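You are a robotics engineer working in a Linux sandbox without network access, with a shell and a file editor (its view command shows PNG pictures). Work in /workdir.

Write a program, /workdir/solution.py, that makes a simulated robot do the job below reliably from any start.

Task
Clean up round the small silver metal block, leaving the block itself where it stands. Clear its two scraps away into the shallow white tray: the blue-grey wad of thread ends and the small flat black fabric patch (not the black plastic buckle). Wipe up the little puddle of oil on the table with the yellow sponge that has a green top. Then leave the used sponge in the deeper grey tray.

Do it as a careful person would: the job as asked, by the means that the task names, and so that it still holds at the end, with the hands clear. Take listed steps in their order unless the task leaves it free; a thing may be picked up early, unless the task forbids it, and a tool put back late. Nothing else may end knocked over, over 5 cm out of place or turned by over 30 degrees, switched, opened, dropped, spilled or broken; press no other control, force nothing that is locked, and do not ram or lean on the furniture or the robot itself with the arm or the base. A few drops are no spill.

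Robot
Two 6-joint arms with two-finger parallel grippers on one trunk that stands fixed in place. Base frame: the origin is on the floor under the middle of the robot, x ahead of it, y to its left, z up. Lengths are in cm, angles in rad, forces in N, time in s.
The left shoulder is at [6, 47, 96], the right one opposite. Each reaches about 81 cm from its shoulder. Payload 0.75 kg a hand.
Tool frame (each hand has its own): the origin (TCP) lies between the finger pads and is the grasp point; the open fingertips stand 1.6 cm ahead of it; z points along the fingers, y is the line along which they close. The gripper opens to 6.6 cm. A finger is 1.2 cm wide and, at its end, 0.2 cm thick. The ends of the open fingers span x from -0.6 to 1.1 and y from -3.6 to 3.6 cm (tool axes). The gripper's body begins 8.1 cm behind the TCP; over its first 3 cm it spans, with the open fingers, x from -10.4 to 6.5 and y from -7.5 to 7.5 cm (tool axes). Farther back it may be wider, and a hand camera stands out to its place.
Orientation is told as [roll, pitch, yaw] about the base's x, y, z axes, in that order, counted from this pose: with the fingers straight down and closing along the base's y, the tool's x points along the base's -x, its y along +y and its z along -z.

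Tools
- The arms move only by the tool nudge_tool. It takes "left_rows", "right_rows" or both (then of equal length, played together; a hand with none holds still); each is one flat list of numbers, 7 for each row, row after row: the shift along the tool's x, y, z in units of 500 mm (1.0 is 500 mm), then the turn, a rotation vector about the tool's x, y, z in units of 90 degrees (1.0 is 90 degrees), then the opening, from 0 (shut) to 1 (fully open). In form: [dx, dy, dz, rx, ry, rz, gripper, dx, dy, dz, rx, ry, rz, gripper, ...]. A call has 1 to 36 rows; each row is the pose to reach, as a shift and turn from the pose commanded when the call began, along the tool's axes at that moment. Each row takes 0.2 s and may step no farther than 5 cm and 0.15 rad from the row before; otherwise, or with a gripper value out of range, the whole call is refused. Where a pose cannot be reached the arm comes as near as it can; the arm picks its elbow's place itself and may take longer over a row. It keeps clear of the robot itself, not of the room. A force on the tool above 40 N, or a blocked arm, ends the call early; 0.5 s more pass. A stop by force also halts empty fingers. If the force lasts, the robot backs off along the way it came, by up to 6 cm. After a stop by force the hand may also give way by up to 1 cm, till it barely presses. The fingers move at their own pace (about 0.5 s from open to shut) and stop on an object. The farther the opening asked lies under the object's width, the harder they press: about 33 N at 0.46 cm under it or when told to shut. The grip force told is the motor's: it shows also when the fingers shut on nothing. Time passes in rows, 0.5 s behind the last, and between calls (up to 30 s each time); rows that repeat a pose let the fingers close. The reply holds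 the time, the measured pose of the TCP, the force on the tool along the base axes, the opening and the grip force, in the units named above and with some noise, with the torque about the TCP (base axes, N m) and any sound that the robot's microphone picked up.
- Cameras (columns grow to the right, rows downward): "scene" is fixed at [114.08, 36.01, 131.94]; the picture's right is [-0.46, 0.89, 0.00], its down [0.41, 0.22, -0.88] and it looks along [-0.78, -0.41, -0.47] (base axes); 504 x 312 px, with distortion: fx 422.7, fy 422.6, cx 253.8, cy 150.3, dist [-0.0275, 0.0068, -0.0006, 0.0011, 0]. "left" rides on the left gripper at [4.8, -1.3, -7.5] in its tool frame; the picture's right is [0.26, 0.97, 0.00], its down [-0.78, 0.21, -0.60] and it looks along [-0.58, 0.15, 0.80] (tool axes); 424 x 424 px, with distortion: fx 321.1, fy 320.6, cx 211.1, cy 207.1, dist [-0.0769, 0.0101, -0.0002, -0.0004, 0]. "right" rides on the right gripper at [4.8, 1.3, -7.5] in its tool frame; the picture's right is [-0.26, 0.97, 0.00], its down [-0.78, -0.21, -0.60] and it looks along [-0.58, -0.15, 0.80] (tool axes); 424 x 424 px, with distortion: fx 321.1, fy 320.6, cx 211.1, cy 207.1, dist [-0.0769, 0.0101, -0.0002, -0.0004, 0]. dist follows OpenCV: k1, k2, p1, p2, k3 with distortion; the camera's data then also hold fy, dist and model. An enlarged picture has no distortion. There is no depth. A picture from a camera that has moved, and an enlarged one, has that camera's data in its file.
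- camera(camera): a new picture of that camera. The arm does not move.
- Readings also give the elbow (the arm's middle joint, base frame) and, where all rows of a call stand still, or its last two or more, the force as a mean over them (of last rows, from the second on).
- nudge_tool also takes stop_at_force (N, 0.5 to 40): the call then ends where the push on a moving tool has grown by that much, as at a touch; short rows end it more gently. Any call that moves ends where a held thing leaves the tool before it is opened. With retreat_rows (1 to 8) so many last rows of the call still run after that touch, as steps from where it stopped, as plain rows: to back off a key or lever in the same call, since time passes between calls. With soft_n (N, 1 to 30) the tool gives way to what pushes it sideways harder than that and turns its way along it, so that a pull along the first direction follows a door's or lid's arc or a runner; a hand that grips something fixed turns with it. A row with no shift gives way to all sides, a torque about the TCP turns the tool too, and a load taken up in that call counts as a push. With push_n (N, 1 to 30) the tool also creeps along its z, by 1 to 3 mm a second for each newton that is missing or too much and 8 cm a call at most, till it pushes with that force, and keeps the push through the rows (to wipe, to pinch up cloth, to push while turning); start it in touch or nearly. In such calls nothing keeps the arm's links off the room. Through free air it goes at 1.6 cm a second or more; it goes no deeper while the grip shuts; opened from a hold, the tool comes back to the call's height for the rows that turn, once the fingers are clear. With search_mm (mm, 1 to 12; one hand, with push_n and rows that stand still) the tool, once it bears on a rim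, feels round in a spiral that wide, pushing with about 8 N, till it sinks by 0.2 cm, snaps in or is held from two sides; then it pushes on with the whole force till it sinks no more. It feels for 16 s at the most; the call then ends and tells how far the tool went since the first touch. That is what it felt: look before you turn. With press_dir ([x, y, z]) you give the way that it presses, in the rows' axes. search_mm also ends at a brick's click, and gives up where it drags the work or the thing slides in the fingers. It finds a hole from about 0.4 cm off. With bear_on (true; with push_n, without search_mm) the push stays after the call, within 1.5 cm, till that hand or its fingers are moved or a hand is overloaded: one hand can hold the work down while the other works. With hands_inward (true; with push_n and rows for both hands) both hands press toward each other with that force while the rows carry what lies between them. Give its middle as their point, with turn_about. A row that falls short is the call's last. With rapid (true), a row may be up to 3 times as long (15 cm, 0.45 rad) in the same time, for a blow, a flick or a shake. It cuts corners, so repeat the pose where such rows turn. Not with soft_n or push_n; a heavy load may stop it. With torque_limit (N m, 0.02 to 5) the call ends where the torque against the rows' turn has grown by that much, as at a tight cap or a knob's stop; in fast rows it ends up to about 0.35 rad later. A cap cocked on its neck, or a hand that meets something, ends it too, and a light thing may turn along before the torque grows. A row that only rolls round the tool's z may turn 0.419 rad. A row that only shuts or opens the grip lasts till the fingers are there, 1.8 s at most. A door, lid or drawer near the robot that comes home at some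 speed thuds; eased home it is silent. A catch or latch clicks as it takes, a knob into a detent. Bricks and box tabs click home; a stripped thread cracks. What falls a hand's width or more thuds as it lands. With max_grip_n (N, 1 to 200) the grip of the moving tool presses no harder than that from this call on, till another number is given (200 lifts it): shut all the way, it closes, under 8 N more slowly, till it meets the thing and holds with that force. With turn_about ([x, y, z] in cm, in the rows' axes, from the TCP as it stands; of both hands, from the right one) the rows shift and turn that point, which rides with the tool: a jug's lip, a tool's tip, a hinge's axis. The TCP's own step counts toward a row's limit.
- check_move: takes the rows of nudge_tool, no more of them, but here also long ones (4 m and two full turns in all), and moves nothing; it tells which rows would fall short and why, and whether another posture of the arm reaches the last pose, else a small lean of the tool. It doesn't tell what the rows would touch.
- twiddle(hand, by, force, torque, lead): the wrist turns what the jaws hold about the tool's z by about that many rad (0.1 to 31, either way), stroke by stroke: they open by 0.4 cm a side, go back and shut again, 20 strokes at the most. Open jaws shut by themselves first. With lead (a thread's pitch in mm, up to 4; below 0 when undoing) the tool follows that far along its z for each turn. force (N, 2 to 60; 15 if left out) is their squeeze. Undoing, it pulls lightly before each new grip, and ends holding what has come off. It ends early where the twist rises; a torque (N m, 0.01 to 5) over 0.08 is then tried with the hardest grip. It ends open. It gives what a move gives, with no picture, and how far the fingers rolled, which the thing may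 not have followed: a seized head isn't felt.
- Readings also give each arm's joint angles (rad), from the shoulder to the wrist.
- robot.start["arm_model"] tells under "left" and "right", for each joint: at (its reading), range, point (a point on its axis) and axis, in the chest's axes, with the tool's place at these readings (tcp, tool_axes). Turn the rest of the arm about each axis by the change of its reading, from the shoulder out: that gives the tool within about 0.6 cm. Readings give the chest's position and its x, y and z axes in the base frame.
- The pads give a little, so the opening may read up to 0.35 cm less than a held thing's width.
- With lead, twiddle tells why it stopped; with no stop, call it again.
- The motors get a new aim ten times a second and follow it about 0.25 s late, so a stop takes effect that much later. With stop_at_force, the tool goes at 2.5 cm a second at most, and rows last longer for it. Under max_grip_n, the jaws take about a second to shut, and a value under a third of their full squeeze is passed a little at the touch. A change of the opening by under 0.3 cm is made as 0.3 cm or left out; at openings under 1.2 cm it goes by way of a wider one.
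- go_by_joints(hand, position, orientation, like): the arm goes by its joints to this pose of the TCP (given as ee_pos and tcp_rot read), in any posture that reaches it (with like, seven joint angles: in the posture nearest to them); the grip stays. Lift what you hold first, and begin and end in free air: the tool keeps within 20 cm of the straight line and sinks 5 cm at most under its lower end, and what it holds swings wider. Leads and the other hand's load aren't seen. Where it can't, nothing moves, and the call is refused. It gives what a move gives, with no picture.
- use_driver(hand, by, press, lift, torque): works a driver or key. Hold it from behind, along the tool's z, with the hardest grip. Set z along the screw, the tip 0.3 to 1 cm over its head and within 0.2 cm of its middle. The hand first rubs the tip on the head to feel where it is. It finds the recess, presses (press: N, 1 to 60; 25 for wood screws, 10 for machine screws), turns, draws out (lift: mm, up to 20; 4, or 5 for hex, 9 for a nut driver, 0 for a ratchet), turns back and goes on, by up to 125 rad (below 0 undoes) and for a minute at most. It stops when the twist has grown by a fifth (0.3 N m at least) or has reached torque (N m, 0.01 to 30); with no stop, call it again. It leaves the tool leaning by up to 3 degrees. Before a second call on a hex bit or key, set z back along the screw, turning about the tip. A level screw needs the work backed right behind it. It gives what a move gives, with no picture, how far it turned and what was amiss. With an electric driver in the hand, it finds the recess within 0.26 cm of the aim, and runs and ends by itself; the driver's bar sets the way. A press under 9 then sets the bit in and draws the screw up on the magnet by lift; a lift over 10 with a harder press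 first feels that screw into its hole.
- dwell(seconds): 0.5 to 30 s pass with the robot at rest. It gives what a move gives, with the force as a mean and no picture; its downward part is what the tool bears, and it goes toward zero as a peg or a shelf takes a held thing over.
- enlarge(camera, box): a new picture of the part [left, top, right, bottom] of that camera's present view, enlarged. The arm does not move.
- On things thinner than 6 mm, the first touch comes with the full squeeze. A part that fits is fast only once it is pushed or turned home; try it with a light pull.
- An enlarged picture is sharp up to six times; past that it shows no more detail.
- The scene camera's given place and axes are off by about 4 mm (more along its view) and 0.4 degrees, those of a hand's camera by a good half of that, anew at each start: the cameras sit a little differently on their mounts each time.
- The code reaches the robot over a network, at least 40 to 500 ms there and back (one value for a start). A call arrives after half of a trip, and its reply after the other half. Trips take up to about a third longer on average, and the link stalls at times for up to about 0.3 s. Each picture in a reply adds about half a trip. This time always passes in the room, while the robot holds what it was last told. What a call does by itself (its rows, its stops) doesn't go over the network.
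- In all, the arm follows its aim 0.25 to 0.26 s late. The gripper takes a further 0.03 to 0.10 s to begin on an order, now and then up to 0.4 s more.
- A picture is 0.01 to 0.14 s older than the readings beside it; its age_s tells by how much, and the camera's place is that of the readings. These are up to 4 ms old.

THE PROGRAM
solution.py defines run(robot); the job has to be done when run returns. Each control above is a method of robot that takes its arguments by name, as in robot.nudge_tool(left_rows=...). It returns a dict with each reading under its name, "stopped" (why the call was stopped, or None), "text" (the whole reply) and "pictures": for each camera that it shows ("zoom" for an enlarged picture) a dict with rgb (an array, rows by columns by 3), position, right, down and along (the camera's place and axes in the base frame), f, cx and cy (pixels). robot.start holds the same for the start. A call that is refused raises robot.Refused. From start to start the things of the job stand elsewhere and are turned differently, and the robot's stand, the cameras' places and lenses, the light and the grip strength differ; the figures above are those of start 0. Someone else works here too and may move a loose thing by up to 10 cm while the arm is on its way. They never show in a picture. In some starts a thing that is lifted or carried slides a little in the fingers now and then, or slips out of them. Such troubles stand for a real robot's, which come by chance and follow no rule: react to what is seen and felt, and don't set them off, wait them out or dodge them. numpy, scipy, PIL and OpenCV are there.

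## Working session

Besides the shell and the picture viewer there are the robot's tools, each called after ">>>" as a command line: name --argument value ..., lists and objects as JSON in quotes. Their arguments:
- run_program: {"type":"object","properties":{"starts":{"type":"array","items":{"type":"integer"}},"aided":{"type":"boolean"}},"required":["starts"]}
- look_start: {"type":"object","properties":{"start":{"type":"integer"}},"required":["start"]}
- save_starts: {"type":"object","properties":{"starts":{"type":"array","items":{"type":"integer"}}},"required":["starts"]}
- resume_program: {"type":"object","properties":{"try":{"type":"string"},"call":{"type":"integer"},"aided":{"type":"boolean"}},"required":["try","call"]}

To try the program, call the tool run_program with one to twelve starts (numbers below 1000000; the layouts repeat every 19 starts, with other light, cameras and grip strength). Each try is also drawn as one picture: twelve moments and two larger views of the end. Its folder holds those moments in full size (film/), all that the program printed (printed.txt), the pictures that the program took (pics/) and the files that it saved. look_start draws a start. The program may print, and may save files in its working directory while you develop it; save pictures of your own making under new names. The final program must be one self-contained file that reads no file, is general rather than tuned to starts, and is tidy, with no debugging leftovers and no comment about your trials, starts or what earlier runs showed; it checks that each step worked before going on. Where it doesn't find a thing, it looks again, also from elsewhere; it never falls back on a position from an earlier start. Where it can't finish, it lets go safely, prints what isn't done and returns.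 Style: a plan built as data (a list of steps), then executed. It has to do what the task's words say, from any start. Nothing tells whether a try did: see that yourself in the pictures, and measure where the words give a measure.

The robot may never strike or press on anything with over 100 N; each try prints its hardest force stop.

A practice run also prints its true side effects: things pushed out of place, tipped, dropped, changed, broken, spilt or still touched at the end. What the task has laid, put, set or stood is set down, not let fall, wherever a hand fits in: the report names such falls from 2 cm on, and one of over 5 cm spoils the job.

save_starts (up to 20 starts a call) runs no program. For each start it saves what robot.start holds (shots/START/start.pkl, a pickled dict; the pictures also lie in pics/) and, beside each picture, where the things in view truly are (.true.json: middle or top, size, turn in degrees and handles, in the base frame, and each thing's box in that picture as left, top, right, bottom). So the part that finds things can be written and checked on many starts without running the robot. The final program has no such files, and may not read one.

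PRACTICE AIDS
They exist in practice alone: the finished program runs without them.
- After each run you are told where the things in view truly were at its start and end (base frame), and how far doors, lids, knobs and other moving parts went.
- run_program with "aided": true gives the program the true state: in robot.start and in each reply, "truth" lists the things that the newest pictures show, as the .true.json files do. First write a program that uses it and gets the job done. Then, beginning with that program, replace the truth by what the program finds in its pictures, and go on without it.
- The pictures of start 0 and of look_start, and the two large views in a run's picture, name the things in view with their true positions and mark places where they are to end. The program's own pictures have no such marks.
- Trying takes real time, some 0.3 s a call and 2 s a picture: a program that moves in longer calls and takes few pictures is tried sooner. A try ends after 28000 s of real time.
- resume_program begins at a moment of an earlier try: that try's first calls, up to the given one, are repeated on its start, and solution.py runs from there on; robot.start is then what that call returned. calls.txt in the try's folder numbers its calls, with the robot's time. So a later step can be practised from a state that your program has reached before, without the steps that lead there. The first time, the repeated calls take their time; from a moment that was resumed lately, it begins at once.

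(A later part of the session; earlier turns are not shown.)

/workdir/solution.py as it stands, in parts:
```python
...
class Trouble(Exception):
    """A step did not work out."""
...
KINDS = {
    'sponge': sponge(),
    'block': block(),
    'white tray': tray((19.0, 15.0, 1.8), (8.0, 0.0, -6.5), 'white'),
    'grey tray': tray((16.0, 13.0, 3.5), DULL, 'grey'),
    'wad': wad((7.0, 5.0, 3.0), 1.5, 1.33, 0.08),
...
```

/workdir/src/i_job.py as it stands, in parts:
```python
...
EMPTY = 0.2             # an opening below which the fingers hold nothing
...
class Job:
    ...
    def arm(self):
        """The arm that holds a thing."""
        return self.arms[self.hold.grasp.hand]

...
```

```bash
cd /workdir && cat src/g_arm.py src/h_choose.py
```

```text
# ---------------------------------------------------------------- moving

PLAY = np.array([1.5, 19.0, 7.0, 1.5, 2.5, 2.0]) / 1000    # how far friction lets each joint trail its command
JOINT_RANGE = np.array([(-3.0, 3.0), (-1.0, 1.4), (0.25, 2.8), (-2.6, 2.6), (0.15, 2.1), (-2.9, 2.9)]).T
MOST_ROWS, LONGEST_ROW = 36, 4.5
SAFE_HEIGHT = TABLE + 8.0                                  # above this a hand meets nothing


def sag(joints):
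    """What has to be added to a command to make up for the arm's weight."""
    return np.array([0, 0.009 - 0.031 * np.sin(joints[1]), 0, 0, 0, 0])


def hand_points(position, axes, opening):
    """The points of a hand that can meet things on the table; the first four are the fingertips."""
    y = opening / 2
    fingers = [(1.1, y + 0.3, 1.6), (-0.6, y + 0.3, 1.6), (1.5, y + 1.0, -0.5), (1.7, y + 1.4, -1.5),
               (1.9, y + 1.8, -2.5), (2.2, y + 2.3, -4.0), (2.5, y + 2.7, -5.5)]
    camera = [(6.5, side, z) for side in (0.5, 1.9, 3.3) for z in (-6.5, -7.8, -9.0)] + [(5.2, 2.0, -6.0)]
    body = [(3.5, 7.5, -8.1), (3.5, 6.0, -8.1), (3.5, 4.5, -8.1), (4.0, 2.0, -13.0), (-10.4, 3.0, -8.1)]
    half = np.array(fingers + camera + body)
    return np.stack([half, half * [1, -1, 1]], 1).reshape(-1, 3) @ axes.T + position


def poses_between(start, end, step):
    """Evenly spaced tool poses on the straight way from one to another."""
    shift, rotation = end[0] - start[0], turn_between(start[1], end[1])
    count = int(np.ceil(max(np.linalg.norm(shift) / step, np.linalg.norm(rotation) / 0.1, 0.5)))
    return [displaced(start, np.append(shift, rotation) * k / count) for k in range(1, count + 1)]


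class Arm:
    """Moves one tool to true poses, allowing for the errors of its readings and the friction of its joints."""

    def __init__(self, robot, world, hand):
        self.robot, self.world, self.hand = robot, world, hand
        self.lead = np.zeros(6)     # how far the command lies ahead of the readings
        self.grip = 1.0

    @property
    def pose(self):
        return self.world.tool(self.hand)

    @property
    def opening(self):
        return self.world.opening[self.hand]

    def send(self, rows, **options):
        reply = self.robot.nudge_tool(**{self.hand + '_rows': [float(value) for row in rows for value in row]},
                                      **options)
        self.world.note(reply)
        mishap = reply['stopped'] or next((key for key in reply if 'out of reach' in key), None)
        if mishap:
            self.lead = np.zeros(6)
            kind = Slip if 'left the tool' in mishap else Overload if 'force' in mishap else Trouble
            raise kind(f'the {self.hand} arm was stopped: {mishap}')
        return reply

    def drive(self, path, touching=False):
        """Run through postures.  Friction alone can look like an overload, so in free air the arm tries again."""
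        for _ in range(2):
            try:
                return self.follow(path, touching)
            except Overload:
                if touching:
                    return None
                path = path[np.argmin(np.linalg.norm(path - self.world.joints[self.hand], axis=1)):]
        return self.follow(path, touching)

    def follow(self, path, touching):
        """Send the rows for some postures; while touching, what holds the joints back is not taken for friction."""
        before = self.world.joints[self.hand]
        aims, turned, lead = [before + self.lead + sag(before)], before, np.clip(self.lead, -2 * PLAY, 2 * PLAY)
        for joints in path:
            way, moves = np.sign(joints - turned), np.abs(joints - turned) > 1.5e-3
            lead, turned = np.where(moves, way * np.maximum(way * lead, PLAY), lead), np.where(moves, joints, turned)
            aims.append(joints + lead + sag(joints))
        poses = [forward(self.hand, aims[0])]
        for aim in aims[1:]:
            poses += poses_between(poses[-1], forward(self.hand, aim), LONGEST_ROW)
        poses.append(poses[-1])
        for first in range(0, len(poses) - 1, MOST_ROWS):
            origin, axes = poses[first]
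            self.send([[*(pose[0] - origin) @ axes / 50, *turn_between(axes, pose[1]) @ axes / (np.pi / 2), self.grip]
                       for pose in poses[first + 1:first + 1 + MOST_ROWS]])
        after = self.world.joints[self.hand]
        self.lead = aims[-1] - after - sag(after)
        if not touching:
            far = (after - before) * np.sign(lead) > 0.03
            self.lead = np.where(far, np.sign(lead) * PLAY, np.clip(self.lead, -1.5 * PLAY, 1.5 * PLAY))

    def line(self, *poses, step=2.0, touching=False):
        """Move the tool on straight lines through poses; where the arm cannot, it goes by its joints instead."""
        corners, start = [self.pose, *poses], self.world.joints[self.hand]
        path = [self.world.joints_for(self.hand, *pose)
                for first, second in zip(corners, corners[1:]) for pose in poses_between(first, second, step)]
        if max(map(strain, path)) > max(1.25, strain(start)):
            path = np.linspace(start, np.clip(path[-1], *JOINT_RANGE), len(path) + 2)[1:]
        self.drive(path, touching)

    def settle(self, position, axes, tolerance, step=1.0):
        """Move the tool to a pose in free air, and correct it until it is there."""
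        for _ in range(6):
            self.line((position, axes), step=step)
            if np.linalg.norm(self.pose[0] - position) < tolerance:
                return

    def centre(self, position, axes, tolerance):
        """Correct the tool's place along the line on which the fingers close, and nothing else."""
        for _ in range(5):
            miss = (position - self.pose[0]) @ axes[:, 1]
            if abs(miss) < tolerance:
                return
            self.line((self.pose[0] + miss * axes[:, 1], self.pose[1]))

    def lower(self, position, axes, tolerance=0.15):
        """Bring the tool straight down to a pose; returns how far above it the tool was held up."""
        for _ in range(8):
            height = self.pose[0][2] - position[2]
            if height < tolerance:
                break
            self.line((position + max(0.0, height - 1.2) * UP, axes), step=0.5, touching=True)
            if height - (self.pose[0][2] - position[2]) < 0.2 * min(height, 1.2) and self.lead[1] > 1.7 * PLAY[1]:
                break
        return self.pose[0][2] - position[2]

    def rise(self, position, axes, tolerance=0.3):
        """Bring the tool straight up to a pose."""
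        for _ in range(3):
            if self.pose[0][2] < position[2] - tolerance:
                self.line((position, axes), step=0.7)

    def raised(self, joints):
        """A posture with the shoulder lifted until the whole hand is at a safe height."""
        joints = joints.copy()
        for _ in range(3):
            position, axes = self.world.tool(self.hand, joints)
            lack = max(0.0, SAFE_HEIGHT - hand_points(position, axes, OPEN)[:, 2].min())
            joints[1] -= lack / np.linalg.norm((position - SHOULDERS[self.hand])[:2])
        return joints

    def travel(self, position, axes):
        """Swing the empty hand to a pose by its joints, at a safe height."""
        start, end = self.world.joints[self.hand], self.world.joints_for(self.hand, position, axes)
        path = np.linspace(start, end, 2 + int(np.max(np.abs(end - start) * [2, 2, 1.5, 1, 1, 1]) / 0.09))
        self.drive([self.raised(joints) for joints in path] + [end])

    def set_grip(self, opening, force=200):
        """Move the fingers; returns the force with which they then press."""
        self.grip = opening / OPEN
        return self.send([[0, 0, 0, 0, 0, 0, self.grip]] * 3, max_grip_n=force)[self.hand + '_gripper_force']


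# ---------------------------------------------------------------- choosing grasps and ways

# How a thing is taken: the gap between the fingertips and its underside; the turns of the hand from its long side,
# the better first; the best tilt of the hand; how far the fingers open beyond its width; the grip force; and the
# least opening with the thing well in the grip.
Handling = namedtuple('Handling', 'gap turns tilt room force least_width')
HANDLING = {
    'wad': Handling(0.9, (0, 10, -10, 20, -20, 30, -30), 35, 1.6, 10, 1.8),
    'patch': Handling(0.0, (0, 5, -5, 90, 85, 95), 20, 1.4, 8, 2.8),
    'sponge': Handling(1.0, (0,), 45, 0.1, 9, 2.9),
}
Grasp = namedtuple('Grasp', 'cost hand turn tilt')
Hold = namedtuple('Hold', 'name grasp offset')      # offset: the middle of the thing's underside in the tool frame
Way = namedtuple('Way', 'cost poses')               # the poses through which a held thing goes once it is down
NO_WAY = Way(np.inf, [])
TILTS = range(0, 51, 5)
NEAR_LOOK, FAR_LOOK = (5.5, 4.0), (11.0, 9.0)       # how far behind and above a grasp the hand looks at it
NUDGE = 0.7                                         # how far a finger pushes the sponge into line
CLEARANCE = 2.0                                     # under a carried thing
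OVALS = ((2.6, 1.2), (1.4, 1.4))                    # half lengths and widths of what the sponge rubs, the better first
PRESS = 0.5                                         # how far the sponge is aimed below the table top


def grasp_pose(name, pose, grasp):
    """The tool pose that puts the finger pads on the middle of a thing's sides."""
    azimuth, cos, sin = pose[3] + grasp.turn, np.cos(grasp.tilt), np.sin(grasp.tilt)
    gap, lean = HANDLING[name].gap, lean_of(pose)
    height = gap + 1.6 * cos + 1.1 * sin
    ahead = min((height - 0.4 * sin - (gap + KINDS[name].size[2]) / 2) / cos, 1.5) * sin - 0.4 * cos
    return pose[:3] + lean @ (height * UP - ahead * heading(azimuth)), lean @ tilted(azimuth, grasp.tilt)


def grasp_opening(name, grasp):
    return min(OPEN, KINDS[name].size[int(abs(np.cos(grasp.turn)) > 0.7)] + HANDLING[name].room)


def hold_of(name, pose, grasp, tool):
    """How a thing sits in the hand once the fingers have shut on it and drawn it to their middle."""
    return Hold(name, grasp, (pose[:3] - tool[0]) @ tool[1] * [1, 0, 1])


def tool_for(hold, pose):
    """The tool pose that brings a held thing to a pose."""
    axes = tilted(pose[3] + hold.grasp.turn, hold.grasp.tilt)
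    return pose[:3] - axes @ hold.offset, axes


def backed(pose, offset):
    """A tool pose drawn back and raised."""
    return pose[0] - offset[0] * np.cross(pose[1][:, 1], UP) + offset[1] * UP, pose[1]


def hand_clearance(world, tool, name, grasp):
    """How far a hand at a thing stays above the table and the other things; its fingertips may come closer."""
    points = hand_points(*tool, grasp_opening(name, grasp))
    gaps = points[:, 2] - world.ground(points, 0.7, [name])
    return min(gaps[4:].min(), gaps[:4].min() + 1.0)


def worst_strain(world, hand, tools):
    return max(strain(world.joints_for(hand, *tool)) for tool in tools)


def look_out(world, hand, tool):
    """The farthest pose behind a grasp from which the hand can come straight to it."""
    near = backed(tool, NEAR_LOOK)
    way = [near] + poses_between(near, backed(tool, FAR_LOOK), 1.5)
    return [pose for k, pose in enumerate(way) if k == 0 or worst_strain(world, hand, way[1:k + 1]) < 1][-1]


def effort(load, gap):
    """The cost of a strain below 1 and of a gap under the hand."""
    return load ** 2 / (1.4 - load) + max(0, 1 - gap) + 2 * max(0, 0.5 - gap)


def grasps(world, hand, name, pose, tilts):
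    """The best way in which a hand can take a thing at a pose, for each tilt that has one."""
    handling = HANDLING[name]
    for tilt in tilts:
        found = []
        for (rank, angle), flip in product(enumerate(handling.turns), (0, 180)):
            cost = 0.08 * rank + abs(tilt - handling.tilt) / 40
            grasp = Grasp(cost, hand, (angle + flip) * DEG, tilt * DEG)
            tool = grasp_pose(name, pose, grasp)
            beside = [(tool[0] + side * NUDGE * tool[1][:, 1] + UP, tool[1]) for side in (1, -1) if name == 'sponge']
            load = worst_strain(world, hand, [tool, backed(tool, (0, 4)), backed(tool, NEAR_LOOK), *beside])
            clearance = hand_clearance(world, tool, name, grasp) if load < 1 else 0
            if clearance > 0.2:
                found.append(grasp._replace(cost=cost + effort(load, clearance) + 2 * abs(tool[1][2, 1])))
        yield from sorted(found)[:1]


def footprint(name):
    """Points round the underside of a thing."""
    length, width, _ = KINDS[name].size
    return np.vstack([ring(length * share, width, 0.5, 0) for share in (0.4, 1)])


def carry_path(world, hold, start, end):
    """The tool poses that carry a held thing level from above one pose to above another, clear of the rest."""
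    tools = [tool_for(hold, pose_at([*pose[:2], TABLE], pose[3])) for pose in (start, end)]
    tools[1:] = poses_between(*tools, 2.0)
    underside = footprint(hold.name) @ tilted(hold.grasp.turn, hold.grasp.tilt) + hold.offset
    points = np.vstack([np.vstack([underside @ axes.T + position, hand_points(position, axes, OPEN)])
                        for position, axes in tools])
    lift = np.max(world.ground(points, 1.2, [hold.name]) - points[:, 2]) + CLEARANCE
    return [backed(tool, (0, lift)) for tool in tools]


def best_way(world, hold, start, ways):
    """Of some ways, the best that the hand can follow with its thing, coming from a pose if one is given."""
    hand, rated, best = hold.grasp.hand, [], NO_WAY
    for cost, poses in ways:
        first = tool_for(hold, poses[0])
        if worst_strain(world, hand, [first]) < 1:
            tools = [tool_for(hold, pose) for pose in poses[::2]]
            load = worst_strain(world, hand, tools + [backed(first, (0, 4))])
            gap = min(hand_clearance(world, tool, hold.name, hold.grasp) for tool in tools) if load < 1 else 0
            if gap > 0.1:
                swing = 0 if start is None else abs(wrap(poses[0][3] - start[3]))
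                rated.append(Way(cost + effort(load, gap) + 0.25 * swing, poses))
    for cost, poses in sorted(rated, key=lambda way: way.cost)[:200]:
        if cost < best.cost:
            path = carry_path(world, hold, poses[0] if start is None else start, poses[0])
            load = worst_strain(world, hand, path)
            if load < max(1.0, worst_strain(world, hand, path[:1]) + 0.05) and cost + 0.5 * load ** 2 < best.cost:
                best = Way(cost + 0.5 * load ** 2, poses)
    return best


def journey_cost(world, hold, start, legs):
    """The cost of taking a held thing through the legs of a journey, each of them a list of ways."""
    way = best_way(world, hold, start, legs[0])
    return way.cost + (journey_cost(world, hold, way.poses[-1], legs[1:]) if way.poses and legs[1:] else 0)


def first_hold(world, name, grasp):
    return hold_of(name, world[name], grasp, grasp_pose(name, world[name], grasp))


def best_grasp(world, hands, name, legs):
    """The grasp that suits a thing and the journey ahead of it best, if there is any."""
    best = Grasp(np.inf, None, 0, 0)
    for grasp in sorted(grasp for hand in hands for grasp in grasps(world, hand, name, world[name], TILTS)):
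        if grasp.cost < best.cost:
            cost = grasp.cost + journey_cost(world, first_hold(world, name, grasp), world[name], legs)
            best = grasp._replace(cost=cost) if cost < best.cost else best
    return best if best.hand else None


def fitting_tilts(world, hand, name, legs):
    """The two tilts of a hand that suit a thing's journey best, wherever it begins."""
    holds = {tilt: first_hold(world, name, Grasp(0, hand, 0, tilt * DEG)) for tilt in TILTS}
    costs = {tilt: journey_cost(world, hold, None, legs) + abs(tilt - HANDLING[name].tilt) / 40
             for tilt, hold in holds.items()}
    return [tilt for tilt in sorted(costs, key=costs.get)[:2] if costs[tilt] < np.inf]


def room_round(world, name, pose, but=()):
    """The gap between a thing at a pose and the other things."""
    rim = placed(footprint(name), pose)
    return min([outside(rim, world[other], KINDS[other].size).min()
                for other in world.lying - {name, *but}], default=np.inf)


def margin_in(world, name, pose, tray):
    """The gap between a thing at a pose and the inside of a tray's wall."""
    return -outside(placed(footprint(name), pose), world[tray], np.array(KINDS[tray].size) - 1.2).max()


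def tray_ways(world, name, tray):
    """Places for a thing in a tray; the first scrap keeps to one end, to leave room for the second."""
    first = name in SCRAPS and all(margin_in(world, scrap, world[scrap], tray) < 0 for scrap in SCRAPS if scrap != name)
    ways = []
    for x, y, angle in product(range(-5, 6), range(-3, 4), range(0, 360, 10)):
        pose = pose_at(placed(np.array([x, y, TRAY_FLOOR]), world[tray]), world[tray][3] + angle * DEG)
        margin = margin_in(world, name, pose, tray)
        if margin > 0.7:
            margin = min(margin, room_round(world, name, pose, [tray]) - 0.5)
            ways.append(Way(0.8 * max(0, 2.3 - margin) ** 2 + 0.2 * first * (5 - abs(x)), [pose]))
    return ways


def table_ways(world, name, hand, tilts, puddle):
    """Places on the bare, dry table from which a hand can take a thing at one of some tilts."""
    ways = []
    for x, y, angle in product(range(44, 60, 3), range(-18, 19, 3), range(0, 180, 15)):
        pose = pose_at([x, y, TABLE], angle * DEG)
        room = min(room_round(world, name, pose), outside(puddle, pose, KINDS[name].size).min(initial=np.inf))
        for grasp in sorted(grasps(world, hand, name, pose, tilts if room > 1.5 else []))[:1]:
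            cost = 2 * grasp.cost + 0.2 * max(0, 4 - room) + 0.02 * np.linalg.norm((pose - world[name])[:2])
            ways += [Way(cost, [pose_at(pose[:3], pose[3] + flip)]) for flip in (0, np.pi)]
    return ways


def wiping_ways(world, oil, puddle):
    """Ovals in which the sponge rubs over what is left of a puddle, the better the nearer they are to that rest."""
    rest, whole = ((points.min(0) + points.max(0)) / 2 - PRESS * UP for points in (oil, puddle))
    middles = np.linspace(whole, rest, 1 + round(np.linalg.norm(rest - whole)))
    circle, ways = np.array([heading(phase) for phase in np.linspace(-np.pi, np.pi, 13)]), []
    for middle, (rank, oval), x, y, yaw in product(middles, enumerate(OVALS), (-1.5, 0, 1.5), (-0.8, 0, 0.8),
                                                   np.arange(0, 360, 10) * DEG):
        poses = [pose_at(point, yaw) for point in placed(circle * [*oval, 0] + [x, y, 0], pose_at(middle, yaw))]
        room = min(room_round(world, 'sponge', pose) for pose in poses[::2])
        if room > 1:
            off = 0.25 * abs(x) + 0.6 * abs(y) + np.linalg.norm(middle - rest)
            ways.append(Way(0.6 * rank + 0.3 * max(0, 3 - room) ** 2 + off, poses))
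    return ways
```

```bash
cd /workdir && cat src/i_job.py
```

```text
# ---------------------------------------------------------------- the steps

PARKED = {hand: (np.array([24.0, 29.0 * side, 108.0]), tilted(-45 * DEG * side, 0))
          for hand, side in (('left', 1), ('right', -1))}
HOMES = {'wad': 'white tray', 'patch': 'white tray', 'sponge': 'grey tray'}
FINGERTIP = np.array([0.9, 3.3, 1.72])
EMPTY = 0.2             # an opening below which the fingers hold nothing
FELT = 1.2              # a grip force above which the fingers have met something
TIP_ROOM = 0.7          # under the fingertips as they open, so that they do not drag a tray along
ASIDE = 11.0            # how far the sponge is drawn back to show what it has wiped
PUDDLE = 7.0            # the least area of oil that counts as the puddle
SPECK = 0.05            # the least area that counts as a rest of it
MARK = 1.0              # up to this area, what stays after much rubbing is taken for a mark in the table top
ATTEMPTS = 6


def other_hand(hand):
    return 'left' if hand == 'right' else 'right'


class Job:
    def __init__(self, robot):
        self.world = World(robot.start)
        self.eyes = Eyes(robot, self.world)
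        self.arms = {hand: Arm(robot, self.world, hand) for hand in SHOULDERS}
        self.hold = None
        self.puddle = np.zeros((0, 3))      # where oil was seen
        for hand in SHOULDERS:
            self.world.calibrate_mount(hand, robot.start['pictures'][hand])

    # ---- finding

    def park(self, *hands):
        for hand in hands:
            if np.linalg.norm(self.arms[hand].pose[0] - PARKED[hand][0]) > 4:
                self.arms[hand].travel(*PARKED[hand])

    def views(self, *points):
        """Pictures of some points of the table: of the scene, and then through each hand from nearby."""
        self.park(*SHOULDERS)
        yield self.eyes.take('scene')
        for point, hand in product(points, SHOULDERS):
            azimuth = np.arctan2(*(point[:3] - SHOULDERS[hand])[1::-1])
            spot = np.array([point[0], point[1], TABLE + 20])
            poses = [(spot - back * heading(azimuth), tilted(azimuth, tilt * DEG))
                     for back, tilt in ((15, 0), (23, 10), (33, 20))]
            for pose in [pose for pose in poses if worst_strain(self.world, hand, [pose]) < 1][:1]:
                self.park(other_hand(hand))
                self.arms[hand].travel(*pose)
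                self.eyes.look(hand)
                yield self.eyes.take(hand)

    def locate(self, name, centre, radius):
        points = [centre] if radius < EVERYWHERE else [MIDDLE + [-6, y, 0] for y in (24, 0, -24)]
        if not any(self.eyes.find(shot, name, centre, radius) for shot in self.views(*points)):
            raise Trouble(f'the {name} was not found')

    def locate_again(self, name):
        if not self.eyes.find_again(name):
            self.locate(name, self.world[name], NEARBY)

    def survey(self):
        if not any(self.eyes.find_block(shot) for shot in self.views(MIDDLE)):
            self.locate('block', MIDDLE, EVERYWHERE)
        for name in ('sponge', 'white tray', 'grey tray'):
            self.locate(name, MIDDLE, EVERYWHERE)
        for name in SCRAPS:
            self.locate(name, self.world['block'], NEARBY)
        for hand in SHOULDERS:
            self.eyes.look(hand)

    def find_puddle(self):
        block = self.world['block']
        for shot in self.views(block):
            oil = self.eyes.oil(shot, block, 22)
            if len(oil):
                oil = self.eyes.oil(self.eyes.closer(shot, oil.mean(0), 13), oil.mean(0), 6)
            if area(oil) > PUDDLE:
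                return oil
        raise Trouble('the oil was not found')

    def oil_left(self, shots):
        """The oil that some shots show where the puddle was, and the points of it that none of them shows."""
        middle, unseen = self.puddle.mean(0), self.puddle
        for shot in (self.eyes.closer(shot, middle, 13) for shot in shots):
            oil, unseen = self.eyes.oil(shot, middle, 5), unseen[~self.eyes.bare(shot, unseen)]
            if area(oil) > MARK or area(unseen) < SPECK:
                break
        return oil, unseen

    def is_home(self, name):
        world, pose = self.world, self.world[name]
        return name in world.lying and margin_in(world, name, pose, HOMES[name]) > -0.5 and pose[2] < TABLE + 2

    # ---- handling

    @property
    def arm(self):
        """The arm that holds a thing."""
        return self.arms[self.hold.grasp.hand]

    def hand_for(self, tray):
        return min(SHOULDERS, key=lambda hand: np.linalg.norm(SHOULDERS[hand] - self.world[tray][:3]))

    def held_pose(self):
        position, axes = self.arm.pose
        return pose_at(position + axes @ self.hold.offset, np.arctan2(-axes[0, 1], axes[1, 1]) - self.hold.grasp.turn)

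    def take(self, name, journeys):
        """Get a thing into a hand for the first of some journeys that it can make; if need be, lay it ready first."""
        world = self.world
        if self.hold and self.arm.opening < HANDLING[name].least_width:
            raise Trouble(f'the {name} has rolled over in the fingers')
        for hand, legs in journeys:
            if self.hold:
                if self.arm.hand == hand and journey_cost(world, self.hold, self.held_pose(), legs) < np.inf:
                    return
            elif grasp := best_grasp(world, [hand], name, legs):
                return self.pick(name, grasp)
        for hand, legs in journeys:
            if ways := table_ways(world, name, hand, fitting_tilts(world, hand, name, legs), self.puddle):
                if self.hold is None:
                    self.pick(name, best_grasp(world, SHOULDERS, name, [ways]))
                self.put(self.carry_to_best(ways)[0])
                return self.pick(name, best_grasp(world, [hand], name, legs))
        raise Trouble(f'no hand can bring the {name} where it has to go')

    def pick(self, name, grasp):
        if grasp is None:
            raise Trouble(f'the {name} lies where it cannot be taken')
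        world, hand, handling = self.world, grasp.hand, HANDLING[name]
        arm, planned, depth = self.arms[hand], world[name], KINDS[name].size[2] - handling.gap

        def target():
            return grasp_pose(name, world[name], grasp)

        def aim():
            seen = self.eyes.look(hand, name) or self.eyes.find(self.eyes.take(hand), name, planned, NEARBY)
            if not (seen and same_place(world[name], planned, 2.5, 15 * DEG)):
                raise Trouble(f'the {name} is not where it was')

        self.park(other_hand(hand))
        arm.grip = grasp_opening(name, grasp) / OPEN
        arm.travel(*look_out(world, hand, target()))
        aim()
        arm.settle(*backed(target(), NEAR_LOOK), 0.5, step=2.0)
        aim()
        arm.settle(*backed(target(), (0, depth + 0.9)), 0.5)
        aim()
        position, axes = target()
        world.touched.add(name)
        if name == 'sponge':
            position = self.straddle(arm, position, axes, depth + 0.1)
        else:
            arm.centre(position, axes, 0.2)
        if arm.lower(position, axes) < 0.8:
            arm.set_grip(0, handling.force)
        if not handling.least_width < arm.opening < grasp_opening(name, grasp) - 0.3:
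            self.withdraw(name, grasp)
            raise Trouble(f'the fingers did not get a good hold of the {name}')
        position, axes = arm.pose
        self.hold = hold_of(name, world[name], grasp, arm.pose)
        world.held[hand] = (world.body(name) - position) @ axes
        world.lying.discard(name)
        world.touch(position)

    def straddle(self, arm, position, axes, depth):
        """Get the fingertips round the sponge, which only just fits, and return the grasp's new position.

        One finger goes in first and nudges the sponge into line; then the other rolls in.
        """
        def pose(side, rise, push, roll):
            tip, rolled = FINGERTIP * [1, -side, 1], turn(side * roll * DEG * np.cross(axes[:, 1], UP)) @ axes
            return position + (axes - rolled) @ tip + rise * UP + side * push * axes[:, 1], rolled

        side = min((1, -1), key=lambda side: worst_strain(self.world, arm.hand, [pose(side, depth, 0, 12)]))
        arm.settle(*pose(side, depth + 0.9, -0.4, 12), 0.4)
        arm.lower(*pose(side, depth - 0.6, -0.4, 12))
        arm.line(pose(side, depth - 0.6, 0.2, 12), step=0.3)
        arm.line(pose(side, depth - 1.0, NUDGE, 0), step=0.2)
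        return pose(side, 0, NUDGE, 0)[0]

    def check_hold(self):
        if self.arm.opening < EMPTY:
            raise Trouble(f'the {self.hold.name} slipped from the fingers')

    def carry(self, pose):
        """Bring the held thing above a pose."""
        path = carry_path(self.world, self.hold, self.held_pose(), pose)
        self.arm.rise(*path[0])
        self.check_hold()
        self.arm.line(path[-1])
        self.check_hold()

    def carry_to_best(self, ways):
        """Bring the held thing above the start of the best of some ways, and return that way's poses."""
        poses = best_way(self.world, self.hold, self.held_pose(), ways).poses
        if not poses:
            raise Trouble(f'there is no place within reach for the {self.hold.name}')
        self.carry(poses[0])
        return poses

    def put(self, pose):
        """Set the held thing down at a pose, let go and make sure that it lies there."""
        arm, (name, grasp, _) = self.arm, self.hold
        position, axes = tool_for(self.hold, pose)
        position += max(0, pose[2] + TIP_ROOM - hand_points(position, axes, OPEN)[:4, 2].min()) * UP
        arm.line((position + 1.2 * UP, axes), step=1.0)
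        arm.lower(position, axes, 0.2)
        self.check_hold()
        self.withdraw(name, grasp)
        self.note_release()
        self.park(arm.hand)
        self.locate_again(name)

    def withdraw(self, name, grasp):
        """Open the fingers and lift them off a thing."""
        arm = self.arms[grasp.hand]
        position, axes = arm.pose
        if name == 'sponge':
            self.work_loose(arm, position, axes)
        with suppress(Slip):
            arm.set_grip(grasp_opening(name, grasp))
        with suppress(Slip):
            arm.rise(position + (KINDS[name].size[2] + 0.7) * UP, axes)

    @staticmethod
    def work_loose(arm, position, axes):
        """The sponge jams in open fingers that slide along it, so it is let slip out of them a little at a time."""
        for height in np.arange(1, 6) * 0.8:
            with suppress(Slip):
                arm.rise(position + height * UP, axes)
                arm.set_grip(OPEN)
                if arm.set_grip(KINDS['sponge'].size[1] - 1.1) < FELT:
                    return
        raise Trouble('the sponge does not come out of the fingers')

    def note_release(self):
        """From now on the held thing is taken to lie under the hand."""
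        world, name, pose = self.world, self.hold.name, self.held_pose()
        pose[2] = world.support(name, pose)
        if name == 'wad':
            world.kinds[name] = SQUEEZED_WAD
        if name == 'sponge':
            world.kinds[name] = SPONGE_IN_TRAY if pose[2] > TABLE else KINDS[name]
        world.touch(pose)
        world.lay(name, pose, 0.7)
        del world.held[self.hold.grasp.hand]
        self.hold = None

    def rub(self, oil):
        """Rub the sponge in ovals over some points of the table, and draw it aside."""
        world, tray = self.world, HOMES['sponge']
        ways, hand = wiping_ways(world, oil, self.puddle), self.hand_for(tray)
        self.take('sponge', [(hand, [ways, tray_ways(world, 'sponge', tray)]), (other_hand(hand), [ways])])
        poses = self.carry_to_best(ways)
        oval = [tool_for(self.hold, pose) for pose in poses]
        self.arm.lower(*oval[0])
        self.arm.line(*oval[1:] * 3, touching=True)
        self.check_hold()
        self.carry(shifted(poses[0], -ASIDE * heading(poses[0][3] + self.hold.grasp.turn)))

    # ---- the steps of the plan

    def store(self, name):
        """Put a thing in its tray."""
        world, tray = self.world, HOMES[name]
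        if self.is_home(name):
            return
        self.take(name, [(self.hand_for(tray), [tray_ways(world, name, tray)])])
        place = aimed_at = None
        for _ in range(4):
            self.eyes.find_again(tray)
            if place is not None and same_place(world[tray], aimed_at, 0.7, 4 * DEG):
                self.put(place)
                break
            aimed_at, place = world[tray], self.carry_to_best(tray_ways(world, name, tray))[0]
        if not self.is_home(name):
            raise Trouble(f'the {name} did not come to lie in the {tray}')

    def wipe(self):
        """Rub the sponge over the oil until none is seen; what is out of sight is rubbed twice."""
        if not len(self.puddle):
            self.puddle = self.find_puddle()
        for rubbed in range(6):
            oil, unseen = self.oil_left([self.eyes.overview()])
            oil = np.vstack([oil, unseen]) if rubbed < 2 else oil
            if area(oil) < (SPECK if rubbed < 3 else MARK):
                return
            self.rub(oil)
        raise Trouble('some oil is left on the table')

    def inspect(self):
        """Take the hands away, see that the table is dry and everything lies in its tray, and make good what is not."""
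        self.look_round()
        oil = self.oil_left(self.views(self.puddle.mean(0)))[0]
        if area(oil) > MARK:
            self.rub(oil)
            self.wipe()
        for name in reversed(HOMES):
            self.store(name)
        self.park(*SHOULDERS)

    # ---- getting over trouble

    def look_round(self):
        """Find anew whatever was found before."""
        self.park(*SHOULDERS)
        for name in KINDS:
            if name == 'block' and name in self.world.lying:
                self.eyes.find_again(name)
            elif name in self.world.lying:
                self.locate_again(name)

    def free_hands(self):
        """Set down what is held where it was taken from, and take the hands away."""
        if self.hold:
            with suppress(Slip):
                self.arm.set_grip(0, HANDLING[self.hold.name].force)
        if self.hold and self.arm.opening < EMPTY:
            self.withdraw(self.hold.name, self.hold.grasp)
            self.note_release()
        elif self.hold:
            self.carry(self.world[self.hold.name])
            self.put(self.world[self.hold.name])
        self.park(*SHOULDERS)


PLAN = [
    ('find the things', Job.survey, ()),
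    ('put the wad of thread ends in the white tray', Job.store, ('wad',)),
    ('put the fabric patch in the white tray', Job.store, ('patch',)),
    ('wipe up the oil', Job.wipe, ()),
    ('put the sponge in the grey tray', Job.store, ('sponge',)),
    ('check the work', Job.inspect, ()),
]


def run(robot):
    job = Job(robot)
    for index, (words, step, arguments) in enumerate(PLAN):
        for attempt in range(ATTEMPTS):
            try:
                if attempt:
                    job.free_hands()
                    job.look_round()
                step(job, *arguments)
                break
            except (Trouble, robot.Refused) as trouble:
                print(f'Trying to {words}: {trouble}.')
        else:
            with suppress(Trouble, robot.Refused):
                job.free_hands()
            print('Not done: ' + '; '.join(words for words, _, _ in PLAN[index:]) + '.')
            return
    print('The job is done.')
```

```bash
cd /workdir && rm -rf /tmp/src_019 && cp -r src /tmp/src_019 && cat dev/ed.py && cat dev/ends.py && cat > /tmp/e.py <<'EOF'
import re
p='/workdir/src/i_job.py'
s=open(p).read()
def sub(a,b):
    global s
    assert s.count(a)==1,(a,s.count(a))
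    s=s.replace(a,b)
sub("EMPTY = 0.2             # an opening below which the fingers hold nothing\n","")
sub('''    def hand_for(self, tray):
''','''    def has_slipped(self):
        """Whether the fingers have shut so far that they hold nothing, or a mere corner."""
        return self.arm.opening < KINDS[self.hold.name].size[2] / 3

    def hand_for(self, tray):
''')
sub("        if self.arm.opening < EMPTY:\n            raise Trouble(f'the {self.hold.name} slipped","        if self.has_slipped():\n            raise Trouble(f'the {self.hold.name} slipped")
sub("if self.hold and self.arm.opening < EMPTY:","if self.hold and self.has_slipped():")
sub("for rubbed in range(6):","for rubbed in range(4):")
open(p,'w').write(s)
EOF
python3 /tmp/e.py && grep -n "EMPTY" src/*.py; dev/build.sh && awk 'length>120' solution.py | wc -l && python3 - <<'EOF'
import ast,re
src=open('/workdir/solution.py').read()
t=ast.parse(src)
names=set()
for n in ast.walk(t):
    if isinstance(n,(ast.FunctionDef,ast.ClassDef)): names.add(n.name)
for n in t.body:
    if isinstance(n,ast.Assign):
        for x in ast.walk(n.targets[0]):
            if isinstance(x,ast.Name): names.add(x.id)
    if isinstance(n,(ast.Import,ast.ImportFrom)):
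        for a in n.names: names.add(a.asname or a.name)
print('used once only:',[n for n in names if len(re.findall(r'\b'+re.escape(n)+r'\b',src))<2])
EOF
```

```text
def sub(path, old, new):
    path = '/workdir/' + path; s = open(path).read(); assert s.count(old) == 1, (path, s.count(old), old); open(path, 'w').write(s.replace(old, new))
def between(path, first, last, new):
    path = '/workdir/' + path; s = open(path).read(); i = s.index(first); j = s.index(last, i + 1) if last else len(s); open(path, 'w').write(s[:i] + new + s[j:])
import sys,glob,cv2,numpy as np
ims=[]
for r in sorted(glob.glob(f'/workdir/runs/{sys.argv[1]}_*')):
    f=sorted(glob.glob(r+'/film/*.png')); a,b=cv2.imread(f[0]),cv2.imread(f[-1]); h,w=a.shape[:2]
    d=cv2.blur(np.abs(a.astype(int)-b).sum(2).astype(np.float32),(5,5)); d[:int(h*.3)]=0
    im=b[int(h*.33):,:]; im=cv2.resize(im,(640,int(640*im.shape[0]/im.shape[1])),interpolation=cv2.INTER_AREA)
    cv2.putText(im,r.split('_')[-1],(4,16),0,.6,(0,255,255),2); ims.append(im)
ims+=[ims[0]*0]*(-len(ims)%3)
cv2.imwrite('/tmp/ends.png',np.vstack([np.hstack(ims[i:i+3]) for i in range(0,len(ims),3)])); print(a.shape)
1604 solution.py
0
used once only: ['__getitem__', 'run']
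```

>>> run_program --starts '[200,201,202,203,204,205,206,207,208,209,210,211]' --aided false

```text
start 200: the program ran to its end; ended at 178 s after 115 calls; force stops 0; side effects: none; picture: runs/020_start200/film.png
truly, at the start (base frame, cm): wad of thread ends middle [64.8, -9.0, 83.7], turned 0.0 degrees; drip tray top [54.4, -27.7, 80.3], turned 148.0 degrees; hook patch middle [58.5, -9.0, 82.5], turned 0.0 degrees; sponge middle [47.4, 9.7, 81.6]; empty grey tray top [48.5, 28.3, 80.3], turned -60.0 degrees; empty grey tray middle [48.5, 28.3, 81.7], turned -60.0 degrees; drip tray middle [54.4, -27.7, 80.9], turned 148.0 degrees; silica gel cassette middle [62.0, -9.0, 81.1], turned 0.0 degrees; buckle middle [76.0, 12.0, 80.5], turned 0.0 degrees
truly, at the end (base frame, cm): wad of thread ends middle [52.7, -25.0, 81.9]; drip tray top [54.4, -27.7, 80.3], turned 148.0 degrees; hook patch middle [58.9, -30.3, 80.7], turned -27.0 degrees; sponge middle [48.7, 28.6, 82.0], turned -151.0 degrees; empty grey tray middle [48.5, 28.3, 81.7], turned -60.0 degrees; drip tray middle [54.4, -27.7, 80.9], turned 148.0 degrees
truly, parts that move: first tote near latch turns from 0 (shut) to 75 (open) degrees: -0 at the start, -0 to -0 on the way, -0 at the end
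The job is done.

start 201: the program ran to its end; ended at 197 s after 127 calls; force stops 0; side effects: none; picture: runs/020_start201/film.png
truly, at the start (base frame, cm): wad of thread ends middle [64.8, -9.0, 83.7], turned 0.0 degrees; drip tray top [46.3, -25.0, 80.3], turned -83.0 degrees; hook patch middle [58.5, -9.0, 82.5], turned 0.0 degrees; sponge middle [46.3, 2.5, 81.6]; empty grey tray top [54.8, 19.7, 80.3], turned 136.0 degrees; marker pen middle [60.0, -79.0, 80.9], turned 0.0 degrees; foam panel middle [53.1, -96.0, 80.5], turned 0.0 degrees; empty grey tray middle [54.8, 19.7, 81.7], turned 136.0 degrees; pen middle [63.5, -58.0, 80.5], turned -17.0 degrees
truly, at the end (base frame, cm): wad of thread ends middle [45.9, -22.1, 81.9]; drip tray top [46.3, -25.0, 80.3], turned -83.0 degrees; hook patch middle [45.1, -29.6, 80.7], turned -4.0 degrees; sponge middle [55.2, 20.1, 82.0], turned 45.0 degrees; empty grey tray top [54.8, 19.7, 80.3], turned 136.0 degrees; drip tray middle [46.3, -25.0, 80.9], turned -83.0 degrees; empty grey tray middle [54.8, 19.7, 81.7], turned 136.0 degrees
truly, parts that move: first tote near latch turns from 0 (shut) to 75 (open) degrees: -0 at the start, -0 to -0 on the way, -0 at the end
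The job is done.

start 202: the program ran to its end; ended at 279 s after 166 calls; force stops 1, the hardest at 40 N; side effects: none; picture: runs/020_start202/film.png
truly, at the start (base frame, cm): wad of thread ends middle [64.8, -14.0, 83.7], turned 0.0 degrees; drip tray top [55.0, -34.5, 80.3], turned 165.0 degrees; hook patch middle [58.5, -14.0, 82.5], turned 0.0 degrees; sponge middle [46.9, -6.5, 81.6]; empty grey tray top [58.5, 19.6, 80.3], turned 120.0 degrees; drip tray middle [55.0, -34.5, 80.9], turned 165.0 degrees; silica gel cassette middle [62.0, -14.0, 81.1], turned 0.0 degrees; empty grey tray middle [58.5, 19.6, 81.7], turned 120.0 degrees
truly, at the end (base frame, cm): wad of thread ends middle [52.3, -32.4, 81.9]; drip tray top [55.0, -34.5, 80.3], turned 165.0 degrees; hook patch middle [58.3, -37.4, 80.7], turned 65.0 degrees; sponge middle [58.8, 19.9, 82.0], turned -148.0 degrees; empty grey tray top [58.5, 19.6, 80.3], turned 120.0 degrees; drip tray middle [55.0, -34.5, 80.9], turned 165.0 degrees; empty grey tray middle [58.5, 19.6, 81.7], turned 120.0 degrees
truly, parts that move: first tote near latch turns from 0 (shut) to 75 (open) degrees: -0 at the start, -0 to -0 on the way, -0 at the end; second tote near latch turns from 0 (shut) to 75 (open) degrees: -0 at the start, -0 to -0 on the way, -0 at the end
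The job is done.

start 203: the program ran to its end; ended at 182 s after 112 calls; force stops 0; side effects: none; picture: runs/020_start203/film.png
truly, at the start (base frame, cm): wad of thread ends middle [64.8, -9.0, 83.7], turned 0.0 degrees; drip tray top [49.4, -27.5, 80.3], turned -120.0 degrees; hook patch middle [58.5, -9.0, 82.5], turned 0.0 degrees; sponge middle [50.1, 15.3, 81.6]; empty grey tray top [52.0, 30.5, 80.3], turned 21.0 degrees; empty grey tray middle [52.0, 30.5, 81.7], turned 21.0 degrees; marker pen middle [60.0, -79.0, 80.9], turned 0.0 degrees; pen middle [63.5, -58.0, 80.5], turned -17.0 degrees; foam panel middle [53.1, -96.0, 80.5], turned 0.0 degrees; silica gel cassette middle [62.0, -9.0, 81.1], turned 0.0 degrees
truly, at the end (base frame, cm): wad of thread ends middle [50.6, -23.5, 81.9]; drip tray top [49.4, -27.5, 80.3], turned -120.0 degrees; hook patch middle [49.4, -32.1, 80.7], turned -31.0 degrees; sponge middle [51.6, 31.3, 82.0], turned -69.0 degrees; drip tray middle [49.4, -27.5, 80.9], turned -120.0 degrees; empty grey tray middle [52.1, 30.7, 81.7], turned 21.0 degrees
truly, parts that move: first tote near latch turns from 0 (shut) to 75 (open) degrees: -0 at the start, -0 to -0 on the way, -0 at the end
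The job is done.

start 204: the program ran to its end; ended at 184 s after 116 calls; force stops 0; side effects: none; picture: runs/020_start204/film.png
truly, at the start (base frame, cm): wad of thread ends middle [64.8, -14.0, 83.7], turned 0.0 degrees; drip tray top [48.5, -33.6, 80.3], turned -91.0 degrees; hook patch middle [58.5, -14.0, 82.5], turned 0.0 degrees; sponge middle [47.7, 0.8, 81.6]; empty grey tray top [48.7, 25.1, 80.3], turned -5.0 degrees; empty grey tray middle [48.7, 25.1, 81.7], turned -5.0 degrees; drip tray middle [48.5, -33.6, 80.9], turned -91.0 degrees; silica gel cassette middle [62.0, -14.0, 81.1], turned 0.0 degrees
truly, at the end (base frame, cm): wad of thread ends middle [48.2, -30.7, 81.9]; drip tray top [48.5, -33.6, 80.3], turned -91.0 degrees; hook patch middle [46.1, -37.5, 80.7], turned -2.0 degrees; sponge middle [49.2, 25.6, 82.0], turned -98.0 degrees; empty grey tray middle [48.7, 25.1, 81.7], turned -5.0 degrees; drip tray middle [48.5, -33.6, 80.9], turned -91.0 degrees
The job is done.

start 205: the program ran to its end; ended at 190 s after 117 calls; force stops 0; side effects: none; picture: runs/020_start205/film.png
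truly, at the start (base frame, cm): wad of thread ends middle [64.8, -9.0, 83.7], turned 0.0 degrees; drip tray top [56.0, -28.3, 80.3], turned 117.0 degrees; hook patch middle [58.5, -9.0, 82.5], turned 0.0 degrees; sponge middle [46.0, -2.8, 81.6]; empty grey tray top [46.6, 28.8, 80.3], turned 18.0 degrees; empty grey tray middle [46.6, 28.8, 81.7], turned 18.0 degrees; drip tray middle [56.0, -28.3, 80.9], turned 117.0 degrees; silica gel cassette middle [62.0, -9.0, 81.1], turned 0.0 degrees
truly, at the end (base frame, cm): wad of thread ends middle [55.7, -25.2, 81.9]; drip tray top [56.0, -28.3, 80.3], turned 117.0 degrees; hook patch middle [60.2, -32.4, 80.7], turned -49.0 degrees; sponge middle [46.6, 30.1, 82.0], turned 107.0 degrees; empty grey tray top [46.6, 28.8, 80.3], turned 18.0 degrees; empty grey tray middle [46.6, 28.8, 81.7], turned 18.0 degrees; drip tray middle [56.0, -28.3, 80.9], turned 117.0 degrees
truly, parts that move: first tote near latch turns from 0 (shut) to 75 (open) degrees: -0 at the start, -0 to -0 on the way, -0 at the end
The job is done.

start 206: the program ran to its end; ended at 175 s after 122 calls; force stops 0; side effects: none; picture: runs/020_start206/film.png
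truly, at the start (base frame, cm): wad of thread ends middle [64.8, -9.0, 83.7], turned 0.0 degrees; drip tray top [66.1, -27.0, 80.3], turned -65.0 degrees; hook patch middle [58.5, -9.0, 82.5], turned 0.0 degrees; sponge middle [45.1, 3.8, 81.6]; empty grey tray top [56.4, 27.0, 80.3], turned 29.0 degrees; empty grey tray middle [56.4, 27.0, 81.7], turned 29.0 degrees; silica gel cassette middle [62.0, -9.0, 81.1], turned 0.0 degrees; drip tray middle [66.1, -27.0, 80.9], turned -65.0 degrees
truly, at the end (base frame, cm): wad of thread ends middle [65.8, -22.6, 81.9]; sponge middle [56.8, 27.1, 82.0], turned 34.0 degrees; empty grey tray top [56.4, 27.0, 80.3], turned 29.0 degrees; empty grey tray middle [56.4, 27.0, 81.7], turned 29.0 degrees
truly, parts that move: first tote near latch turns from 0 (shut) to 75 (open) degrees: -0 at the start, -0 to -0 on the way, -0 at the end
The job is done.

start 207: the program ran to its end; ended at 228 s after 120 calls; force stops 0; side effects: none; picture: runs/020_start207/film.png
truly, at the start (base frame, cm): wad of thread ends middle [64.8, -9.0, 83.7], turned 0.0 degrees; drip tray top [68.4, -27.5, 80.3], turned -36.0 degrees; hook patch middle [58.5, -9.0, 82.5], turned 0.0 degrees; sponge middle [45.7, -5.4, 81.6]; empty grey tray middle [47.0, 28.4, 81.7], turned -162.0 degrees; silica gel cassette middle [62.0, -9.0, 81.1], turned 0.0 degrees
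truly, at the end (base frame, cm): wad of thread ends middle [71.4, -28.4, 81.9]; drip tray top [68.4, -27.5, 80.3], turned -36.0 degrees; hook patch middle [63.1, -26.3, 80.7], turned -36.0 degrees; sponge middle [47.5, 28.4, 82.0], turned 108.0 degrees; empty grey tray middle [47.0, 28.4, 81.7], turned -161.0 degrees
truly, parts that move: first tote near latch turns from 0 (shut) to 75 (open) degrees: -0 at the start, -0 to -0 on the way, -0 at the end
The job is done.

start 208: the program ran to its end; ended at 196 s after 124 calls; force stops 0; side effects: none; picture: runs/020_start208/film.png
truly, at the start (base frame, cm): wad of thread ends middle [64.8, -9.0, 83.7], turned 0.0 degrees; drip tray top [59.6, -27.9, 80.3], turned -27.0 degrees; hook patch middle [58.5, -9.0, 82.5], turned 0.0 degrees; sponge middle [47.7, 1.8, 81.6]; empty grey tray top [47.3, 23.8, 80.3], turned 174.0 degrees; empty grey tray middle [47.3, 23.8, 81.7], turned 174.0 degrees; silica gel cassette middle [62.0, -9.0, 81.1], turned 0.0 degrees; drip tray middle [59.6, -27.9, 80.9], turned -27.0 degrees
truly, at the end (base frame, cm): wad of thread ends middle [63.3, -27.5, 81.9]; drip tray top [59.6, -27.9, 80.3], turned -27.0 degrees; hook patch middle [55.5, -24.8, 80.7], turned -28.0 degrees; sponge middle [47.7, 23.8, 82.0], turned -97.0 degrees; empty grey tray top [47.3, 23.8, 80.3], turned 174.0 degrees; empty grey tray middle [47.3, 23.8, 81.7], turned 174.0 degrees
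truly, parts that move: first tote near latch turns from 0 (shut) to 75 (open) degrees: -0 at the start, -0 to -0 on the way, -0 at the end
The job is done.

start 209: the program ran to its end; ended at 295 s after 148 calls; force stops 0; side effects: none; picture: runs/020_start209/film.png
truly, at the start (base frame, cm): wad of thread ends middle [64.8, -9.0, 83.7], turned 0.0 degrees; drip tray top [56.6, -31.6, 80.3], turned 99.0 degrees; hook patch middle [58.5, -9.0, 82.5], turned 0.0 degrees; sponge middle [44.1, -2.9, 81.6]; empty grey tray top [47.0, 24.8, 80.3], turned -74.0 degrees; empty grey tray middle [47.0, 24.8, 81.7], turned -74.0 degrees; drip tray middle [56.6, -31.6, 80.9], turned 99.0 degrees; silica gel cassette middle [62.0, -9.0, 81.1], turned 0.0 degrees
truly, at the end (base frame, cm): wad of thread ends middle [57.9, -34.8, 81.9]; hook patch middle [53.6, -27.5, 80.7], turned -80.0 degrees; sponge middle [47.6, 24.5, 82.0], turned -166.0 degrees; empty grey tray top [47.0, 24.8, 80.3], turned -74.0 degrees; empty grey tray middle [47.0, 24.8, 81.7], turned -74.0 degrees; drip tray middle [56.6, -31.6, 80.9], turned 99.0 degrees
truly, parts that move: first tote near latch turns from 0 (shut) to 75 (open) degrees: -0 at the start, -0 to -0 on the way, -0 at the end; second tote near latch turns from 0 (shut) to 75 (open) degrees: -0 at the start, -0 to -0 on the way, -0 at the end
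The job is done.

start 210: the program ran to its end; ended at 182 s after 120 calls; force stops 0; side effects: none; picture: runs/020_start210/film.png
truly, at the start (base frame, cm): wad of thread ends middle [64.8, -9.0, 83.7], turned 0.0 degrees; drip tray top [68.3, -31.7, 80.3], turned 180.0 degrees; hook patch middle [58.5, -9.0, 82.5], turned 0.0 degrees; sponge middle [48.0, 5.2, 81.6]; empty grey tray top [52.5, 28.7, 80.3], turned -3.0 degrees; empty grey tray middle [52.5, 28.7, 81.7], turned -3.0 degrees; silica gel cassette middle [62.0, -9.0, 81.1], turned 0.0 degrees
truly, at the end (base frame, cm): wad of thread ends middle [71.3, -32.8, 81.9]; drip tray top [68.3, -31.7, 80.3], turned 180.0 degrees; hook patch middle [63.7, -30.2, 80.7], turned 4.0 degrees; sponge middle [53.3, 28.6, 82.0], turned 88.0 degrees; empty grey tray top [52.5, 28.7, 80.3], turned -3.0 degrees; empty grey tray middle [52.5, 28.7, 81.7], turned -3.0 degrees
truly, parts that move: first tote near latch turns from 0 (shut) to 75 (open) degrees: -0 at the start, -0 to -0 on the way, -0 at the end
The job is done.

start 211: the program ran to its end; ended at 233 s after 129 calls; force stops 0; side effects: none; picture: runs/020_start211/film.png
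truly, at the start (base frame, cm): wad of thread ends middle [64.8, -9.0, 83.7], turned 0.0 degrees; drip tray top [60.4, -32.1, 80.3], turned 8.0 degrees; hook patch middle [58.5, -9.0, 82.5], turned 0.0 degrees; sponge middle [45.4, -0.8, 81.6]; empty grey tray top [50.0, 22.6, 80.3], turned 162.0 degrees; empty grey tray middle [50.0, 22.6, 81.7], turned 162.0 degrees; drip tray middle [60.4, -32.1, 80.9], turned 8.0 degrees; silica gel cassette middle [62.0, -9.0, 81.1], turned 0.0 degrees
truly, at the end (base frame, cm): wad of thread ends middle [63.8, -33.0, 81.9]; drip tray top [60.4, -32.1, 80.3], turned 8.0 degrees; hook patch middle [56.6, -30.9, 80.7], turned 61.0 degrees; sponge middle [50.0, 21.9, 82.0], turned 74.0 degrees; empty grey tray top [50.0, 22.6, 80.3], turned 162.0 degrees; empty grey tray middle [50.0, 22.6, 81.7], turned 162.0 degrees
truly, parts that move: first tote near latch turns from 0 (shut) to 75 (open) degrees: -0 at the start, -0 to -0 on the way, -0 at the end
The job is done.
```

```bash
cd /workdir && python3 dev/ends.py 020 && ls runs/020_start206 runs/020_start206/film && ls runs/020_start206/pics | tail -12 && grep -n -i "stop\|force" runs/020_start202/calls.txt | head -20; wc -l runs/020_start*/printed.txt; md5sum solution.py; cat src/[a-z]_*.py | md5sum
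```

```text
(400, 640, 3)
runs/020_start206:
calls.txt
film
film.png
pics
printed.txt
solution.py

runs/020_start206/film:
00_0s.png
01_9s.png
02_16s.png
03_25s.png
04_42s.png
05_65s.png
06_83s.png
07_102s.png
08_123s.png
09_138s.png
10_164s.png
11_175s.png
139_zoom.json
139_zoom.png
140_zoom.json
140_zoom.png
141_zoom.json
141_zoom.png
142_zoom.json
142_zoom.png
143_scene.json
143_scene.png
144_zoom.json
144_zoom.png
  1 runs/020_start200/printed.txt
  1 runs/020_start201/printed.txt
  1 runs/020_start202/printed.txt
  1 runs/020_start203/printed.txt
  1 runs/020_start204/printed.txt
  1 runs/020_start205/printed.txt
  1 runs/020_start206/printed.txt
  1 runs/020_start207/printed.txt
  1 runs/020_start208/printed.txt
  1 runs/020_start209/printed.txt
  1 runs/020_start210/printed.txt
  1 runs/020_start211/printed.txt
 12 total
2956274b4ddba80bf3c1d882d7ab8734  solution.py
2956274b4ddba80bf3c1d882d7ab8734  -
```

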